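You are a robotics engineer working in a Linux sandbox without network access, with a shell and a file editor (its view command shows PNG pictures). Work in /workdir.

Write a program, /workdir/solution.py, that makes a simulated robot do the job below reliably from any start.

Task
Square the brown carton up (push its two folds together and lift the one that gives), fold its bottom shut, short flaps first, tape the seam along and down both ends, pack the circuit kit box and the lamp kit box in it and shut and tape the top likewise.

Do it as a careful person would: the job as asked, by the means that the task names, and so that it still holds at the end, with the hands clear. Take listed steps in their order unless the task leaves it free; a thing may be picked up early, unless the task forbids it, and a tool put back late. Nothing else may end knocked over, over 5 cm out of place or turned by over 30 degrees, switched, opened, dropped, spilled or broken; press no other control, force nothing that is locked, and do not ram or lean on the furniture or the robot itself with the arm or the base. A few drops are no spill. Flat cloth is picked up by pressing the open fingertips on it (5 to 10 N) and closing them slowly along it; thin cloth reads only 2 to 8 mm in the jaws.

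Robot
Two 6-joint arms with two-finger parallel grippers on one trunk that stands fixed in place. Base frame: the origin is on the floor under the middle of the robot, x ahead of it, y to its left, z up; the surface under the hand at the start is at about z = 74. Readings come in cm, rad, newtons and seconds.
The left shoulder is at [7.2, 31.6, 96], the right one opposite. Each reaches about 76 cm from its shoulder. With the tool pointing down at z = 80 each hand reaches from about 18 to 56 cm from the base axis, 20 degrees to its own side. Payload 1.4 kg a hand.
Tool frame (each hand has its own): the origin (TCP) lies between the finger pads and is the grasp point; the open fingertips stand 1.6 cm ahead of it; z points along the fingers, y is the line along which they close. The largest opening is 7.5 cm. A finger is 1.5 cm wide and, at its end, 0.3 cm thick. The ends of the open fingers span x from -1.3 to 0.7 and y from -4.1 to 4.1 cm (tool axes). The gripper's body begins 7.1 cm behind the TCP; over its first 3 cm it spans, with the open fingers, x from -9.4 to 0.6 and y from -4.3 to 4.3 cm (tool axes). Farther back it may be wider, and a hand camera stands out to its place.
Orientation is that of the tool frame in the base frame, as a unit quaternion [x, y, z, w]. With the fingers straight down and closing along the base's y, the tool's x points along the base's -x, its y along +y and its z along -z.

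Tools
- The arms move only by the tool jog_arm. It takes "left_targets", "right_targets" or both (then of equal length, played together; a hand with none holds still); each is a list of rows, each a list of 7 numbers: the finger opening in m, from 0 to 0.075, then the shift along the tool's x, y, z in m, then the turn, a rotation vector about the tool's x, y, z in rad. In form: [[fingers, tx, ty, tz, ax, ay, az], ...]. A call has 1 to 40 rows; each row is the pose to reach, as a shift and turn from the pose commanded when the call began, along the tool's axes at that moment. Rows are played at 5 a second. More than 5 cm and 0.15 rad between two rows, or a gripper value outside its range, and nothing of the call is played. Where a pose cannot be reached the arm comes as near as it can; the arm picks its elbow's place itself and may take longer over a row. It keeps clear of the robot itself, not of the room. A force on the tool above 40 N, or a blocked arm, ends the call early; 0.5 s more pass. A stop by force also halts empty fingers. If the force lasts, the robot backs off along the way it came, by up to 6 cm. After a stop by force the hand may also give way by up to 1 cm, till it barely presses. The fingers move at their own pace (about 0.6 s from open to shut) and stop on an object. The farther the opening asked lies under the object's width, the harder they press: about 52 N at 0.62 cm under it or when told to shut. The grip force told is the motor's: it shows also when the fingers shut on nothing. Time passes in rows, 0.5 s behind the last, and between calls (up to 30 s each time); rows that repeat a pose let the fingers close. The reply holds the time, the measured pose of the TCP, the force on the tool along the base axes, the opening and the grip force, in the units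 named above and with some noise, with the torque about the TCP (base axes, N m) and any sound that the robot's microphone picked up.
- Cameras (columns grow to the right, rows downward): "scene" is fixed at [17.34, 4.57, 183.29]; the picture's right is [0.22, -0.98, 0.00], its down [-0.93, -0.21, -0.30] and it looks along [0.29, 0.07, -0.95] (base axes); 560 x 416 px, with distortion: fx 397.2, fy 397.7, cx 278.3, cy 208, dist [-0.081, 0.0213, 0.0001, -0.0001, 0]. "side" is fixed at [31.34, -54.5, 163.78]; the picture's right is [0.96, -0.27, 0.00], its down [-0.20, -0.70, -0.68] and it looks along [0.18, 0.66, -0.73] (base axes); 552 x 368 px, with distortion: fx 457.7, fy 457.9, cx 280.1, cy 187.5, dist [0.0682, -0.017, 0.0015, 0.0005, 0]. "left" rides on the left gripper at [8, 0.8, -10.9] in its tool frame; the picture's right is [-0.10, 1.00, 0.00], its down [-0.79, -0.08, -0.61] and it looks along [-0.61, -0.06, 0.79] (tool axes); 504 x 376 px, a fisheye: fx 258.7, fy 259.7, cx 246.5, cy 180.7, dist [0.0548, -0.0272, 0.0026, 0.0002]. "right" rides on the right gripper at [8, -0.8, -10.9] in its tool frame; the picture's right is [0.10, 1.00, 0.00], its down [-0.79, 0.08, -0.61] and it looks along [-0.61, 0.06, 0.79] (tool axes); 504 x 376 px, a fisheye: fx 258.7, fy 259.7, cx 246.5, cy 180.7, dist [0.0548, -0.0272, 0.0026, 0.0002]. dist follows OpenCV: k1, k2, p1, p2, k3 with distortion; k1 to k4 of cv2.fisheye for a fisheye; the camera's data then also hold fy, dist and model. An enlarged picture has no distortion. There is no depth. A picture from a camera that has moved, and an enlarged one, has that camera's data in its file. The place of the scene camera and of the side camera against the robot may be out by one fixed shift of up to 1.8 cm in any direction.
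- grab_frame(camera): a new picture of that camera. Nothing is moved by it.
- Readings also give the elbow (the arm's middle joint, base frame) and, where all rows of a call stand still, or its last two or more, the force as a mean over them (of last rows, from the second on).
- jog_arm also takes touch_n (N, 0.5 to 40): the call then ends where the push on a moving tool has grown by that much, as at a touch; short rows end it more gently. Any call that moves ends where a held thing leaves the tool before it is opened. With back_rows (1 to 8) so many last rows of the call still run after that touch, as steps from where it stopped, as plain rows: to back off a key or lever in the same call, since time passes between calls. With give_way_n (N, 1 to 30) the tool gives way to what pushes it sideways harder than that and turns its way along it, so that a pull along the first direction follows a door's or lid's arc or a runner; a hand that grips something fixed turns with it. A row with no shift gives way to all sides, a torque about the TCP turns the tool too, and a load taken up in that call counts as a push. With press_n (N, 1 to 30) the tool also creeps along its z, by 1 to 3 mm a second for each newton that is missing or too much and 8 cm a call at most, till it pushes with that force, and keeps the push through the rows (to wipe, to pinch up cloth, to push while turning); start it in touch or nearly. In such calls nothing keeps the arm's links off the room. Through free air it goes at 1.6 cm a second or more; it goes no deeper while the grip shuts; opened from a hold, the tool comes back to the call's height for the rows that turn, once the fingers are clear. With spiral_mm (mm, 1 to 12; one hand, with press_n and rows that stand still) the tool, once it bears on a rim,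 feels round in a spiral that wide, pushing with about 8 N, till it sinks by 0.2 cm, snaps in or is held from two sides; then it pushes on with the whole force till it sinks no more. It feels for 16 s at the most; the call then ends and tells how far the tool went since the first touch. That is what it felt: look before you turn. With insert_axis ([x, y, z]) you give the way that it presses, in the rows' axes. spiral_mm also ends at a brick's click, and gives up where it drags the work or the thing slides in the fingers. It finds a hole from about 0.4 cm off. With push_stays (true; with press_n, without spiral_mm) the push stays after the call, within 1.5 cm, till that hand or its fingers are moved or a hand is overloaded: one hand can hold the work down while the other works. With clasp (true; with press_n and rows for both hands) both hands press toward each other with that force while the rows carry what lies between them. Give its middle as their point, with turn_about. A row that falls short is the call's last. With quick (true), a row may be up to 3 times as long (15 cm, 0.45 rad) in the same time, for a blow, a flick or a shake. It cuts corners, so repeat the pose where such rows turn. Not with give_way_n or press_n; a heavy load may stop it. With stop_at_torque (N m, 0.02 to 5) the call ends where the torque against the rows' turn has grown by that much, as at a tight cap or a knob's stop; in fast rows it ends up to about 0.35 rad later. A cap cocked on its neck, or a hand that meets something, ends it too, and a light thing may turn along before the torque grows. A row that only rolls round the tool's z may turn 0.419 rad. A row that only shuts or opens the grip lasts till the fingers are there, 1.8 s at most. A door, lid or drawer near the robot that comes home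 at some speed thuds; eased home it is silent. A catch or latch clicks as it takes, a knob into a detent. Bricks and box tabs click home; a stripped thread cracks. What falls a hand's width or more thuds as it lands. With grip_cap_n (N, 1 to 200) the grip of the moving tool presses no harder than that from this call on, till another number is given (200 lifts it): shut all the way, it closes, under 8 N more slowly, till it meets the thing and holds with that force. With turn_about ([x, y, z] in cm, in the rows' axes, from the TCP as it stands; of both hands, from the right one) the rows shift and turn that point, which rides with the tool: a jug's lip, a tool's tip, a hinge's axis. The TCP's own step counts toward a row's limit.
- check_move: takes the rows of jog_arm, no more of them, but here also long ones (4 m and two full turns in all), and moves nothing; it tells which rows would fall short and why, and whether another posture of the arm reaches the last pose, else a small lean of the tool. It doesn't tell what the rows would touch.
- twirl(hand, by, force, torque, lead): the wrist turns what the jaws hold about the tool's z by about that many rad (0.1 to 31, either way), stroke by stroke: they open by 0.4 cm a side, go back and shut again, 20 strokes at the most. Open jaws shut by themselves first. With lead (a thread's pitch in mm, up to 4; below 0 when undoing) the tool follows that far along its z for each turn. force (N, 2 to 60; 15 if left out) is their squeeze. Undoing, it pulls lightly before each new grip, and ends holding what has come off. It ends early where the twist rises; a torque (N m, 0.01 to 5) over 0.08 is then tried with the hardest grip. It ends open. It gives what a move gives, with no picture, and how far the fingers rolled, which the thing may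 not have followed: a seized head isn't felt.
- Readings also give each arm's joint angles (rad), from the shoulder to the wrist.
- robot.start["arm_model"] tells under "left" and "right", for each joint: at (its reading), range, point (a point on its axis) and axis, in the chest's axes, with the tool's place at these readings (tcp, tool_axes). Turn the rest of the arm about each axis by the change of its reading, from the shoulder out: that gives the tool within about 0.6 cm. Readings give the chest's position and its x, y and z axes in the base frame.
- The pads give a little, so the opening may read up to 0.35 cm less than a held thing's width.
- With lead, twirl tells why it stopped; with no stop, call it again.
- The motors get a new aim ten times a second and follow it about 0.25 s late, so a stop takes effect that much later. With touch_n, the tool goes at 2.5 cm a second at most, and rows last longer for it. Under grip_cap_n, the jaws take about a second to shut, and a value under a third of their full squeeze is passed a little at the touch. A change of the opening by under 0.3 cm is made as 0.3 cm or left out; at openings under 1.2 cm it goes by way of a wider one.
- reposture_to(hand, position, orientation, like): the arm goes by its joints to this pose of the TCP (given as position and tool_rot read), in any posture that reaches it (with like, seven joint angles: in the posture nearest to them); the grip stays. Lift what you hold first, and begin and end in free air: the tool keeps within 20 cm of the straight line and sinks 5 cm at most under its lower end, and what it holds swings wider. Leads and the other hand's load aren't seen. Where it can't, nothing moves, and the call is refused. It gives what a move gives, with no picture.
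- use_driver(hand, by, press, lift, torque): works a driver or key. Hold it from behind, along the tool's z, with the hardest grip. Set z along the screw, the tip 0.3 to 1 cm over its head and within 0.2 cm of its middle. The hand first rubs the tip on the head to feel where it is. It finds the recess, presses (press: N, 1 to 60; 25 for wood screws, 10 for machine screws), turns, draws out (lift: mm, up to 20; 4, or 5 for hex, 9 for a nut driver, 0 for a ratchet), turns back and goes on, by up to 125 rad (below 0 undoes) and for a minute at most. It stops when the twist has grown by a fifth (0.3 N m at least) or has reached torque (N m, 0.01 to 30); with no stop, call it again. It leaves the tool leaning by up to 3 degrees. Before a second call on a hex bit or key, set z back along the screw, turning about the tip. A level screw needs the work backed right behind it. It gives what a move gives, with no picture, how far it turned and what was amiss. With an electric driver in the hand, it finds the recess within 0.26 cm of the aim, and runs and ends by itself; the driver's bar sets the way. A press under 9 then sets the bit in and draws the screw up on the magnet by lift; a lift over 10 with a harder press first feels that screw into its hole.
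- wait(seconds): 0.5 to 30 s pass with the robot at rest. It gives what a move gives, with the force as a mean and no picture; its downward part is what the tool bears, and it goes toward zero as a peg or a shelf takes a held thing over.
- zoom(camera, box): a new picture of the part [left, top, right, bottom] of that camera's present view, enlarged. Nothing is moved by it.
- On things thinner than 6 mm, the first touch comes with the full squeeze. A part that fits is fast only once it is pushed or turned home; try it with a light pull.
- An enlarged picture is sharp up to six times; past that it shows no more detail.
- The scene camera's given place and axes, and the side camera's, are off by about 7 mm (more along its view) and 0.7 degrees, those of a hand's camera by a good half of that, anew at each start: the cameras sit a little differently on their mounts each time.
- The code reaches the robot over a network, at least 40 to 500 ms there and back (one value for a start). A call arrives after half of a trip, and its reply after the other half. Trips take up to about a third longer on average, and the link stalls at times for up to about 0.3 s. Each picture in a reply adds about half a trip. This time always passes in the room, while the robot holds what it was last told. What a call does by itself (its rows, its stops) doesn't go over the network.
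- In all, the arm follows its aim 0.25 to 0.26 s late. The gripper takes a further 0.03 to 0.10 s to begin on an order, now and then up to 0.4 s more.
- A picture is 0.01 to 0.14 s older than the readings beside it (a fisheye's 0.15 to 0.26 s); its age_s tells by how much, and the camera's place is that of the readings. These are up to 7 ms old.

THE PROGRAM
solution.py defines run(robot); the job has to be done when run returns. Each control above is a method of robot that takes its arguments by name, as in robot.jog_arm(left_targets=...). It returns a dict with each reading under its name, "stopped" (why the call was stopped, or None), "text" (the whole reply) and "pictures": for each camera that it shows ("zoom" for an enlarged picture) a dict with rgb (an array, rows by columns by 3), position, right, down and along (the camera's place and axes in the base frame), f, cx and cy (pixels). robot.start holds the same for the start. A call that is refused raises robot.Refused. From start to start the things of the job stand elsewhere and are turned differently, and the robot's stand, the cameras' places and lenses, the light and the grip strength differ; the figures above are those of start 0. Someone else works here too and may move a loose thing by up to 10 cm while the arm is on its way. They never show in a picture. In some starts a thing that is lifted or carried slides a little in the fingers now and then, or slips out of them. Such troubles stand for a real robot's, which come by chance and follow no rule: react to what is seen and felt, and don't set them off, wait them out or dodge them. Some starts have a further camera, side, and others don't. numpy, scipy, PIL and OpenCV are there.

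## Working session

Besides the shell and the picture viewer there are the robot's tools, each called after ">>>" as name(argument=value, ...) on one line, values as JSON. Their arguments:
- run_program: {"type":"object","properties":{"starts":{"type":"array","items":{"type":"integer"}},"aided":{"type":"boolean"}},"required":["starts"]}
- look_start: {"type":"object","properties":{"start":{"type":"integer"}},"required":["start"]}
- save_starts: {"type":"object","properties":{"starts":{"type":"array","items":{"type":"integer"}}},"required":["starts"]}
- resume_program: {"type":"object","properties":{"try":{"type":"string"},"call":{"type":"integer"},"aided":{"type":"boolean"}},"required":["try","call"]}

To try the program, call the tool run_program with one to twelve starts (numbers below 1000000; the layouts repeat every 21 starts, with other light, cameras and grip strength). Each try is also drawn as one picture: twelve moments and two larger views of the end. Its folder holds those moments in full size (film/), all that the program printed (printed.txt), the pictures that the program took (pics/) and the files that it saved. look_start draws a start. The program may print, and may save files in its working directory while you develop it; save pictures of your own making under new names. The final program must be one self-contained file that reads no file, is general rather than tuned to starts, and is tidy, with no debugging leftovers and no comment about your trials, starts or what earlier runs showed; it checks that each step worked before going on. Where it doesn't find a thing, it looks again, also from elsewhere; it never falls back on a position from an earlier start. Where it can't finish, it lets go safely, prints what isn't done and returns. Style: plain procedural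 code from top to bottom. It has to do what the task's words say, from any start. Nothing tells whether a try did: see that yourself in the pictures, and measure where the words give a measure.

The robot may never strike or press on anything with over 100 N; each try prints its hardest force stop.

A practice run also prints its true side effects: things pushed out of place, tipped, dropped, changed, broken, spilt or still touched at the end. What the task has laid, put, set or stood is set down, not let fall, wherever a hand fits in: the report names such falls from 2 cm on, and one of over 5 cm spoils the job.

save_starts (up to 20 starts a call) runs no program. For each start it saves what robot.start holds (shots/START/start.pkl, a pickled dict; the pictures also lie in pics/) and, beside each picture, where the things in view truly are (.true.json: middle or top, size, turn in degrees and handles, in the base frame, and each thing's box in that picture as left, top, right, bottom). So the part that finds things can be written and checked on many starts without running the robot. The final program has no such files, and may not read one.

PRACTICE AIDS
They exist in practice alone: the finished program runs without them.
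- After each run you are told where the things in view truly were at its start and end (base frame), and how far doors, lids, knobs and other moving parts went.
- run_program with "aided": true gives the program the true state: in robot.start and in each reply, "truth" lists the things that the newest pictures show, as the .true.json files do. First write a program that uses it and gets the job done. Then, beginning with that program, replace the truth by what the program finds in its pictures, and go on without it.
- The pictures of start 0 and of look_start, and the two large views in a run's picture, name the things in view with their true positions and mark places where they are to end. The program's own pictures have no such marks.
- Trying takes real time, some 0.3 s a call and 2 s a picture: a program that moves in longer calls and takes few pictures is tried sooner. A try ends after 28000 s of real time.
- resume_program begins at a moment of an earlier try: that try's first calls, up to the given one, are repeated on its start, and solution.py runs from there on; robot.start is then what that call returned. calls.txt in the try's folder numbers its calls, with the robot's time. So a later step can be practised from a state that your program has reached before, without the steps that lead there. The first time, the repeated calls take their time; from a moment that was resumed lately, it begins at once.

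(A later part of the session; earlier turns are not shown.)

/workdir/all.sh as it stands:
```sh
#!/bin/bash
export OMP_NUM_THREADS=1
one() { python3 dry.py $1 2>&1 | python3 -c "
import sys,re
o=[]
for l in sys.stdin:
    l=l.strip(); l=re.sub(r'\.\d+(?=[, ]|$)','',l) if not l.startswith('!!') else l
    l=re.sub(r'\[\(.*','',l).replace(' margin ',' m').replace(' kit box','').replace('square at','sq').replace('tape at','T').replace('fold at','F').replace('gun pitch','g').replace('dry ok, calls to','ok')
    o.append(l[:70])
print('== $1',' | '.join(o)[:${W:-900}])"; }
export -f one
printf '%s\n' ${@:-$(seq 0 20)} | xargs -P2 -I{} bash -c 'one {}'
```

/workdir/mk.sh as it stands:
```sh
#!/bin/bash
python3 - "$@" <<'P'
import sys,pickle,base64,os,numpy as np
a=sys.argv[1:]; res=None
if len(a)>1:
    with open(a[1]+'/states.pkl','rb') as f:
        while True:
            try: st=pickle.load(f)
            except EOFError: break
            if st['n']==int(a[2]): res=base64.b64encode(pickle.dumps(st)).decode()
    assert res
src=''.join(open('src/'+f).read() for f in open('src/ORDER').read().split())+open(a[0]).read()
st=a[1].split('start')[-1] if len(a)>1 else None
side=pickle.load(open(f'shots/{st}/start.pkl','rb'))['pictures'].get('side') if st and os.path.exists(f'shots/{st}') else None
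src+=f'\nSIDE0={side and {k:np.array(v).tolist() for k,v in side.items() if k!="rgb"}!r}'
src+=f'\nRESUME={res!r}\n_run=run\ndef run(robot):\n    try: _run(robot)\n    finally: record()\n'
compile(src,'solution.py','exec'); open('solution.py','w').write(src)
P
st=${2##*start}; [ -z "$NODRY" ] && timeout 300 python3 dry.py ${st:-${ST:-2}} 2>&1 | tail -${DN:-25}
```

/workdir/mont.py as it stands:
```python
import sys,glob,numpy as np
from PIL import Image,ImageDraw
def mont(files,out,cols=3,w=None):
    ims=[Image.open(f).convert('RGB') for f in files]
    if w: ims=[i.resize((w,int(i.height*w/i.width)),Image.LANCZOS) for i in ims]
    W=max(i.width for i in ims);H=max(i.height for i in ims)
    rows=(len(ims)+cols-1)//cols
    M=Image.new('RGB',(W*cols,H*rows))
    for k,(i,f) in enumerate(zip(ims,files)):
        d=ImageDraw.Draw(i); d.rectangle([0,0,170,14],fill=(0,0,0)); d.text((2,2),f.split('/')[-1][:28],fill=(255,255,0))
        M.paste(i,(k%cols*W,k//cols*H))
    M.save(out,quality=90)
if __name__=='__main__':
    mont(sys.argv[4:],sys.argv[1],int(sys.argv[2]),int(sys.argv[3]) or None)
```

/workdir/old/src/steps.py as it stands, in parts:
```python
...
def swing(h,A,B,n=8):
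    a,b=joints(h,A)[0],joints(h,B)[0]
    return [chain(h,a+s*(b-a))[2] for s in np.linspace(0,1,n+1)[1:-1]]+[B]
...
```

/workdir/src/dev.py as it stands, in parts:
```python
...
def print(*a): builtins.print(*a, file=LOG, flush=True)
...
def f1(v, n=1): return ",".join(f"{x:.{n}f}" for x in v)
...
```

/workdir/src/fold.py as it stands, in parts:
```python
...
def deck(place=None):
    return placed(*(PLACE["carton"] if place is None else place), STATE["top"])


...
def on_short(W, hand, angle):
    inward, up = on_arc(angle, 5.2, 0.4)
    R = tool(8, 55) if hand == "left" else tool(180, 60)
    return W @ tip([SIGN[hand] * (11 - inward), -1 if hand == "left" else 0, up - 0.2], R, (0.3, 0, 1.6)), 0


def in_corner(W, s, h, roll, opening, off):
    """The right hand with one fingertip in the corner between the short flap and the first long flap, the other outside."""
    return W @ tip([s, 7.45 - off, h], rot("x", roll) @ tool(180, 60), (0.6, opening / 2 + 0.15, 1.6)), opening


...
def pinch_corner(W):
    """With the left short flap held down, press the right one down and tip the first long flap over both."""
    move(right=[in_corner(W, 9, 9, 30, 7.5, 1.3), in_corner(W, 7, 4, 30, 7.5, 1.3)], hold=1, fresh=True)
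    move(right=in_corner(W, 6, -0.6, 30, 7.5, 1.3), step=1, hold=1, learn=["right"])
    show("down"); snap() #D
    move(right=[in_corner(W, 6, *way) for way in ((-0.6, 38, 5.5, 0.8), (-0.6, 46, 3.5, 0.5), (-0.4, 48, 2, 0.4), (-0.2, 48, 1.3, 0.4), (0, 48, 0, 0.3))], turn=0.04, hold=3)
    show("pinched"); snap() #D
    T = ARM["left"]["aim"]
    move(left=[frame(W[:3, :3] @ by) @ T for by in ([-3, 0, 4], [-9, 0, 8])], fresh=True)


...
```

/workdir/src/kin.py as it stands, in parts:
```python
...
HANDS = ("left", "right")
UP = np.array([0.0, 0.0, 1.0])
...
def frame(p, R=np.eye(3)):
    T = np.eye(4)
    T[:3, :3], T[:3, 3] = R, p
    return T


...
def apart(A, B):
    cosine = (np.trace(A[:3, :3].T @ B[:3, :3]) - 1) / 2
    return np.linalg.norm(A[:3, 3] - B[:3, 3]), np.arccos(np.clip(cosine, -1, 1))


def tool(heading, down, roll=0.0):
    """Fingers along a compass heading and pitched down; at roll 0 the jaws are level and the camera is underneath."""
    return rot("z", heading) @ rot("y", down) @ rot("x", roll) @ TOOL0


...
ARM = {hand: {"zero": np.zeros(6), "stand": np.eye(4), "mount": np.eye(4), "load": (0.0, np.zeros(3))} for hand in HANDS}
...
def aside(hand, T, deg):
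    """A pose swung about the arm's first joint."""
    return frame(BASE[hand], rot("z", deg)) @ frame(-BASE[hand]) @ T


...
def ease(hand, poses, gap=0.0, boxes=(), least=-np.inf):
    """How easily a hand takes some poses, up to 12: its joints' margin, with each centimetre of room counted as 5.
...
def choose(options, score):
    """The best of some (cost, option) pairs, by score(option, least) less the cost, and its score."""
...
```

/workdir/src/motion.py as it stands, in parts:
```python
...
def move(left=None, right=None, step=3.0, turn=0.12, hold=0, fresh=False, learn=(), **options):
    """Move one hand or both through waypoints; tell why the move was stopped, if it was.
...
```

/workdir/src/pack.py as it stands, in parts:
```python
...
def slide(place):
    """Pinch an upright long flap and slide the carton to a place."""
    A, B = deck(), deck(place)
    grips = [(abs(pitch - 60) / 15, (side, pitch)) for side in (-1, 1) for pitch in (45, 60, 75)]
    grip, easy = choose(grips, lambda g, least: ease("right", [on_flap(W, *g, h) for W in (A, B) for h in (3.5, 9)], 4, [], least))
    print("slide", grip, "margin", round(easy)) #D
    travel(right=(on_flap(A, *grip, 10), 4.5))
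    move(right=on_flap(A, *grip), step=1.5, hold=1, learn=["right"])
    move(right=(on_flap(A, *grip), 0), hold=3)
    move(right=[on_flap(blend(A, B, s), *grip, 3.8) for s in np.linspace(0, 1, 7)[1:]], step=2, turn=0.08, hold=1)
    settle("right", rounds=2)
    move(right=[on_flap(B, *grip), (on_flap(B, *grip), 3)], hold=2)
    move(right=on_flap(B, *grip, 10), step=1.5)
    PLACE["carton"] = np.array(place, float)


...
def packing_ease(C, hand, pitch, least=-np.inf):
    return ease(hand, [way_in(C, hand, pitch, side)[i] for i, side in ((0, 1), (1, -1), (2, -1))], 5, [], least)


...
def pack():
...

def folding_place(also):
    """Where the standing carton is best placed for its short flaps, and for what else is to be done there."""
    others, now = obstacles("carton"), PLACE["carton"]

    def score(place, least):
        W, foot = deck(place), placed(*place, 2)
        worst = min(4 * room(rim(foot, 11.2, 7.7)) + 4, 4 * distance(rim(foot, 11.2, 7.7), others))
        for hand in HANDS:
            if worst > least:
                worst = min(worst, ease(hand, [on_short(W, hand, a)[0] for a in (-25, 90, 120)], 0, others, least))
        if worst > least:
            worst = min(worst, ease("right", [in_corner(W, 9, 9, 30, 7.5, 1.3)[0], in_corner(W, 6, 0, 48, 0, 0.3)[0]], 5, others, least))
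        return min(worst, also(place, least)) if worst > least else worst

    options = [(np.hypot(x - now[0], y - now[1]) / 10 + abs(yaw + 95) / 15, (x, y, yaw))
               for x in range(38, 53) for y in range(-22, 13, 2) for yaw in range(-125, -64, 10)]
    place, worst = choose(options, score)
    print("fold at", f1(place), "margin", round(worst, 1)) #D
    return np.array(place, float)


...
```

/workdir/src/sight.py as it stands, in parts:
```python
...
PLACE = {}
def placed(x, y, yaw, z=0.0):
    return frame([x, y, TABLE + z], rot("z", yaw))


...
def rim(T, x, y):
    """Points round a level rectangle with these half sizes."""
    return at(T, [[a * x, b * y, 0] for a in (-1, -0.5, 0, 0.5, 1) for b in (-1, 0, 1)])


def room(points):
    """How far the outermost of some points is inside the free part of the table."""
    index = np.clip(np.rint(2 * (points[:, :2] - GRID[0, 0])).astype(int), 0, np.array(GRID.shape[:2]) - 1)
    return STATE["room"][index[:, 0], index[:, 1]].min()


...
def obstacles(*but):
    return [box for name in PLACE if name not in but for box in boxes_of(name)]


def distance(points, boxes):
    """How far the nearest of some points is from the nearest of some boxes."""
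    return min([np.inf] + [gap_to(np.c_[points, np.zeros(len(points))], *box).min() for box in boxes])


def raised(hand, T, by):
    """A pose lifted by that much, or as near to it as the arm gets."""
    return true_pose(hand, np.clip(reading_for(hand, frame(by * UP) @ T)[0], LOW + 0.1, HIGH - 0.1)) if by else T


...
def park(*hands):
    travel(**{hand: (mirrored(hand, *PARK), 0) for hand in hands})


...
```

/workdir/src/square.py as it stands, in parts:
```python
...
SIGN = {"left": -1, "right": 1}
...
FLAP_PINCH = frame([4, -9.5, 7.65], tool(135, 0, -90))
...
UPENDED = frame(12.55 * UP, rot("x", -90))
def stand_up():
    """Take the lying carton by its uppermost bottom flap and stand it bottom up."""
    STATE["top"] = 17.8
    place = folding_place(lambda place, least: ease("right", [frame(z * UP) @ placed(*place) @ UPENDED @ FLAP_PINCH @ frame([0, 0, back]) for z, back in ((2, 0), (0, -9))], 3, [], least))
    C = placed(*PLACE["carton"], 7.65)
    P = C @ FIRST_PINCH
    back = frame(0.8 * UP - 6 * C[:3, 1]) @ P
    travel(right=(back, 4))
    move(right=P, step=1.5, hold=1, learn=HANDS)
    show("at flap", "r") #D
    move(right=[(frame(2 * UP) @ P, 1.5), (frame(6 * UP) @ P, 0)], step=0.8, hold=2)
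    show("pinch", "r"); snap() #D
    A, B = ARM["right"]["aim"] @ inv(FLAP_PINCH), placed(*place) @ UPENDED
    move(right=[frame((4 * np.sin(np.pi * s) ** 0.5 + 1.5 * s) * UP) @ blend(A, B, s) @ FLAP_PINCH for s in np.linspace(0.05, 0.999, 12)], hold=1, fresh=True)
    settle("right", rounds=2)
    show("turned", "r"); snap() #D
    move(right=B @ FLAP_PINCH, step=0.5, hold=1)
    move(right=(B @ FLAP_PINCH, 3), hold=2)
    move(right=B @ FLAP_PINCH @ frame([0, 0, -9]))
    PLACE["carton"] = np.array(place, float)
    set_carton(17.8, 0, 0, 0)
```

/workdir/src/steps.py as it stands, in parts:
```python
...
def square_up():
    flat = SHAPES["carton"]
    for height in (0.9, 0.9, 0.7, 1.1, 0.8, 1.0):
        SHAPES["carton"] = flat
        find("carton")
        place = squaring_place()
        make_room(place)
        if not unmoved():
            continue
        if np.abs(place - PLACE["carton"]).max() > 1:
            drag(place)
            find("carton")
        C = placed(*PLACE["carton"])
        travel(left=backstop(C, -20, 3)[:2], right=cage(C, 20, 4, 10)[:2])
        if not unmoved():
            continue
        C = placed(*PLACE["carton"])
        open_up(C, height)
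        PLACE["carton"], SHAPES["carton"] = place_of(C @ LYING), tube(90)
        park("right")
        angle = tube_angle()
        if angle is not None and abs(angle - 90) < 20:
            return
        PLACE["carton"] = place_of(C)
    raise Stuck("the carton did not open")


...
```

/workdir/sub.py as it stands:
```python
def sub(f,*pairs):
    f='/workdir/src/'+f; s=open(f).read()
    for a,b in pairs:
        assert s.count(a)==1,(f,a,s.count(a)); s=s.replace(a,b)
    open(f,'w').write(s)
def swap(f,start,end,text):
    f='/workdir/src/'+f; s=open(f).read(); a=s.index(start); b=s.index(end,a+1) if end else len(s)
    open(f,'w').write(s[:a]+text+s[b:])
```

```bash
cd /workdir && python3 - <<'P'
from sub import *
sub('fold.py',('R = tool(8, 55) if hand == "left" else tool(180, 60)','R = tool(20, 46) if hand == "left" else tool(180, 60)'),
('[SIGN[hand] * (11 - inward), -1 if hand == "left" else 0, up - 0.2]','[SIGN[hand] * (11 - inward), 0, up - 0.2]'),
('''    T = ARM["left"]["aim"]
    move(left=[frame(W[:3, :3] @ by) @ T for by in ([-3, 0, 4], [-9, 0, 8])], fresh=True)
''','''    T = ARM["left"]["aim"] @ frame([0, 0, -8])
    move(left=[T] + swing("left", T, aside("left", raised("left", T, 4), 25), 4), fresh=True)
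'''))
swap('pack.py','def folding_place',None,'''def standing_room(place, others):
    """How well the standing carton fits on the table at a place."""
    foot = rim(placed(*place, 2), 11.2, 7.7)
    return min(2 * room(foot) + 10, 4 * distance(foot, others))


def folding_place(also=lambda place, least: 12):
    """Where the standing carton is best placed for its short flaps and for what else is to be done there, and how good that is."""
    others, now = obstacles("carton"), PLACE["carton"]

    def score(place, least):
        W, worst = deck(place), standing_room(place, others)
        for hand in HANDS:
            if worst > least:
                worst = min(worst, ease(hand, [on_short(W, hand, a)[0] for a in (-25, 90, 120)], 0, others, least))
        if worst > least:
            worst = min(worst, ease("right", [in_corner(W, 9, 9, 30, 7.5, 1.3)[0], in_corner(W, 6, 0, 48, 0, 0.3)[0]], 5, others, least))
        return min(worst, also(place, least)) if worst > least else worst

    options = [(4 + np.hypot(x - now[0], y - now[1]) / 10 + abs(yaw + 95) / 15, (x, y, yaw))
               for x in range(38, 53) for y in range(-22, 13, 2) for yaw in range(-125, -64, 10)]
    place, worst = choose([(0, tuple(now))] + options, score)
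    print("fold at", f1(place), "margin", round(worst, 1)) #D
    return np.array(place, float), worst


def packing_place():
    """A place where the left hand can pack; failing that, one for the right hand that leaves room to hand boxes over."""
    place, worst = folding_place(lambda place, least: packing_ease(placed(*place), "left", 78, least))
    if worst > 3:
        return place
    others = obstacles("carton")
    options = [(abs(y + 34) / 2 + abs(x - 44) / 4 + abs(yaw + 180) / 20, (x, y, yaw))
               for x in range(38, 53, 2) for y in range(-40, -10, 2) for yaw in range(-200, -149, 10)]
    return np.array(choose(options, lambda place, least: min(standing_room(place, others), packing_ease(placed(*place), "right", 78, least)))[0], float)
''')
sub('pack.py',('''    A, B = deck(), deck(place)
    grips =''','''    A, B = deck(), deck(place)
    if sum(apart(A, B)) < 0.1:
        return
    grips ='''),
('''    PLACE["carton"] = np.array(place, float)
''','''    PLACE["carton"] = np.array(place, float)
    park("right")
'''))
sub('square.py',("place = folding_place(lambda place, least: ease(\"right\", [frame(z * UP) @ placed(*place) @ UPENDED @ FLAP_PINCH @ frame([0, 0, back]) for z, back in ((2, 0), (0, -9))], 3, [], least))",
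"place, _ = folding_place(lambda place, least: ease(\"right\", [placed(*place) @ UPENDED @ FLAP_PINCH @ frame([0, 0, back]) for back in (0, -5)], 3, [], least))"))
sub('steps.py',('''    park("right")
    pack()
''','''    pack()
    slide(folding_place()[0])
'''))
P
NODRY=1 ./mk.sh none.py; time W=1200 ./all.sh 14 16 2 6
```

```text
== 14 sq 49,-23,-114 -> 44,-16,-114 m12 | drag ((-14, 3, 0), (8, -3, 0)) m12 | F 47,-12,-105 m12 | T 42,-16,-184,66 m10 | g 63 m9 | F 38,-10,-125 m2 | slide (-1, 60) m12 | pack circuit right 68 m-68  | shift circuit left 65,0,-42 -> 51,-6,-38 m18 h 2 p 45 | pack circuit right 68 m11  | pack lamp right 68 m-148  | shift lamp left 78,13,-180 -> 51,-3,-166 m16 h 2 p 35 | pack lamp right 68 m9  | F 44,-22,-95 m12 | slide (-1, 60) m12 | T 44,-12,-172,60 m7 | g 60 m7 | ok 278
== 16 sq 44,-23,-117 -> 52,-20,-107 m9 | drag ((-14, -9, 0), (8, 9, 0)) m12 | F 46,-18,-105 m6 | !! [33] right m-4.4 clear 20.6 [-11.  40.  44.  92.  45. -85.] | !! [34] right m-1.0 clear 22.0 [-11.  43.  38.  89.  45. -85.] | T 46,-18,-188,54 m4 | g 51 m11 | !! [87] left m-5.1 clear 14.7 [-39.  70.  14.  51. -22. -69.] | !! [107] left m-5.1 clear 14.7 [-39.  70.  14.  51. -22. -69.] | F 43,-8,-125 m-5 | slide (-1, 60) m12 | pack circuit right 88 m-53  | shift circuit left 67,-8,-42 -> 54,-12,-41 m16 h 2 p 35 | pack circuit right 68 m10  | pack lamp right 88 m-111  | shift lamp left 73,2,123 -> 54,-12,138 m12 h 2 p 28 | pack lamp right 68 m10  | F 49,-20,-95 m12 | slide (-1, 60) m12 | T 46,-21,-184,54 m8 | g 57 m7 | ok 279
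== 2 sq 46,-2,-104 -> 44,-2,-114 m12 | drag ((-14, -3, 0), (14, 3, 0)) m12 | F 43,4,-95 m12 | T 42,-10,-176,54 m12 | g 57 m10 | F 38,-6,-95 m12 | slide (-1, 60) m12 | pack circuit left 78 m12  | pack lamp left 78 m12  | F 38,-6,-95 m12 | T 43,-10,-168,54 m8 | g 57 m6 | ok 250
== 6 sq 52,7,-90 -> 48,2,-86 m12 | drag ((-8, 9, 0), (14, -9, 0)) m12 | F 43,6,-95 m12 | T 44,-6,-176,60 m8 | g 63 m6 | F 44,0,-95 m12 | slide (-1, 60) m12 | pack circuit left 68 m12  | pack lamp left 78 m12  | F 44,0,-95 m12 | T 44,-9,-168,48 m6 | g 60 m7 | ok 251
real	0m33.661s
user	1m3.373s
sys	0m0.601s
```

```bash
cd /workdir && ls && wc -l src/*.py solution.py && cat src/ORDER && cat mk.sh all.sh last.sh
```

```text
all.sh
ba1.py
ba2.py
ba3.py
ba4.py
ba5.py
dry.py
e43.py
e44.py
e45.py
e46.py
e47.py
e48.py
e49.py
e50.py
e51.py
e52.py
e53.py
last.sh
lay.py
lay2.py
lay3.py
layouts.pkl
map.py
mk.sh
mont.py
none.py
old
pics
rect.py
runs
s1.py
sheet.py
shots
solution.py
src
start0
sub.py
t1.py
t2.py
t3.py
top.py
v
    99 src/dev.py
   128 src/fold.py
   224 src/kin.py
   125 src/kits.py
   143 src/motion.py
   187 src/pack.py
   375 src/sight.py
   195 src/square.py
    95 src/steps.py
   205 src/tape.py
  1783 solution.py
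  3559 total
kin.py motion.py sight.py dev.py kits.py square.py fold.py tape.py pack.py steps.py
#!/bin/bash
python3 - "$@" <<'P'
import sys,pickle,base64,os,numpy as np
a=sys.argv[1:]; res=None
if len(a)>1:
    with open(a[1]+'/states.pkl','rb') as f:
        while True:
            try: st=pickle.load(f)
            except EOFError: break
            if st['n']==int(a[2]): res=base64.b64encode(pickle.dumps(st)).decode()
    assert res
src=''.join(open('src/'+f).read() for f in open('src/ORDER').read().split())+open(a[0]).read()
st=a[1].split('start')[-1] if len(a)>1 else None
side=pickle.load(open(f'shots/{st}/start.pkl','rb'))['pictures'].get('side') if st and os.path.exists(f'shots/{st}') else None
src+=f'\nSIDE0={side and {k:np.array(v).tolist() for k,v in side.items() if k!="rgb"}!r}'
src+=f'\nRESUME={res!r}\n_run=run\ndef run(robot):\n    try: _run(robot)\n    finally: record()\n'
compile(src,'solution.py','exec'); open('solution.py','w').write(src)
P
st=${2##*start}; [ -z "$NODRY" ] && timeout 300 python3 dry.py ${st:-${ST:-2}} 2>&1 | tail -${DN:-25}
#!/bin/bash
export OMP_NUM_THREADS=1
one() { python3 dry.py $1 2>&1 | python3 -c "
import sys,re
o=[]
for l in sys.stdin:
    l=l.strip(); l=re.sub(r'\.\d+(?=[, ]|$)','',l) if not l.startswith('!!') else l
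    l=re.sub(r'\[\(.*','',l).replace(' margin ',' m').replace(' kit box','').replace('square at','sq').replace('tape at','T').replace('fold at','F').replace('gun pitch','g').replace('dry ok, calls to','ok')
    o.append(l[:70])
print('== $1',' | '.join(o)[:${W:-900}])"; }
export -f one
printf '%s\n' ${@:-$(seq 0 20)} | xargs -P2 -I{} bash -c 'one {}'
#!/bin/bash
d=$(ls -d runs/* | tail -1); echo $d; cat $d/log.txt $d/printed.txt 2>/dev/null; tail -1 $d/calls.txt
python3 mont.py v/a.jpg ${1:-3} ${2:-480} $(ls $d/pics/*.png | tail -${3:-6})
```

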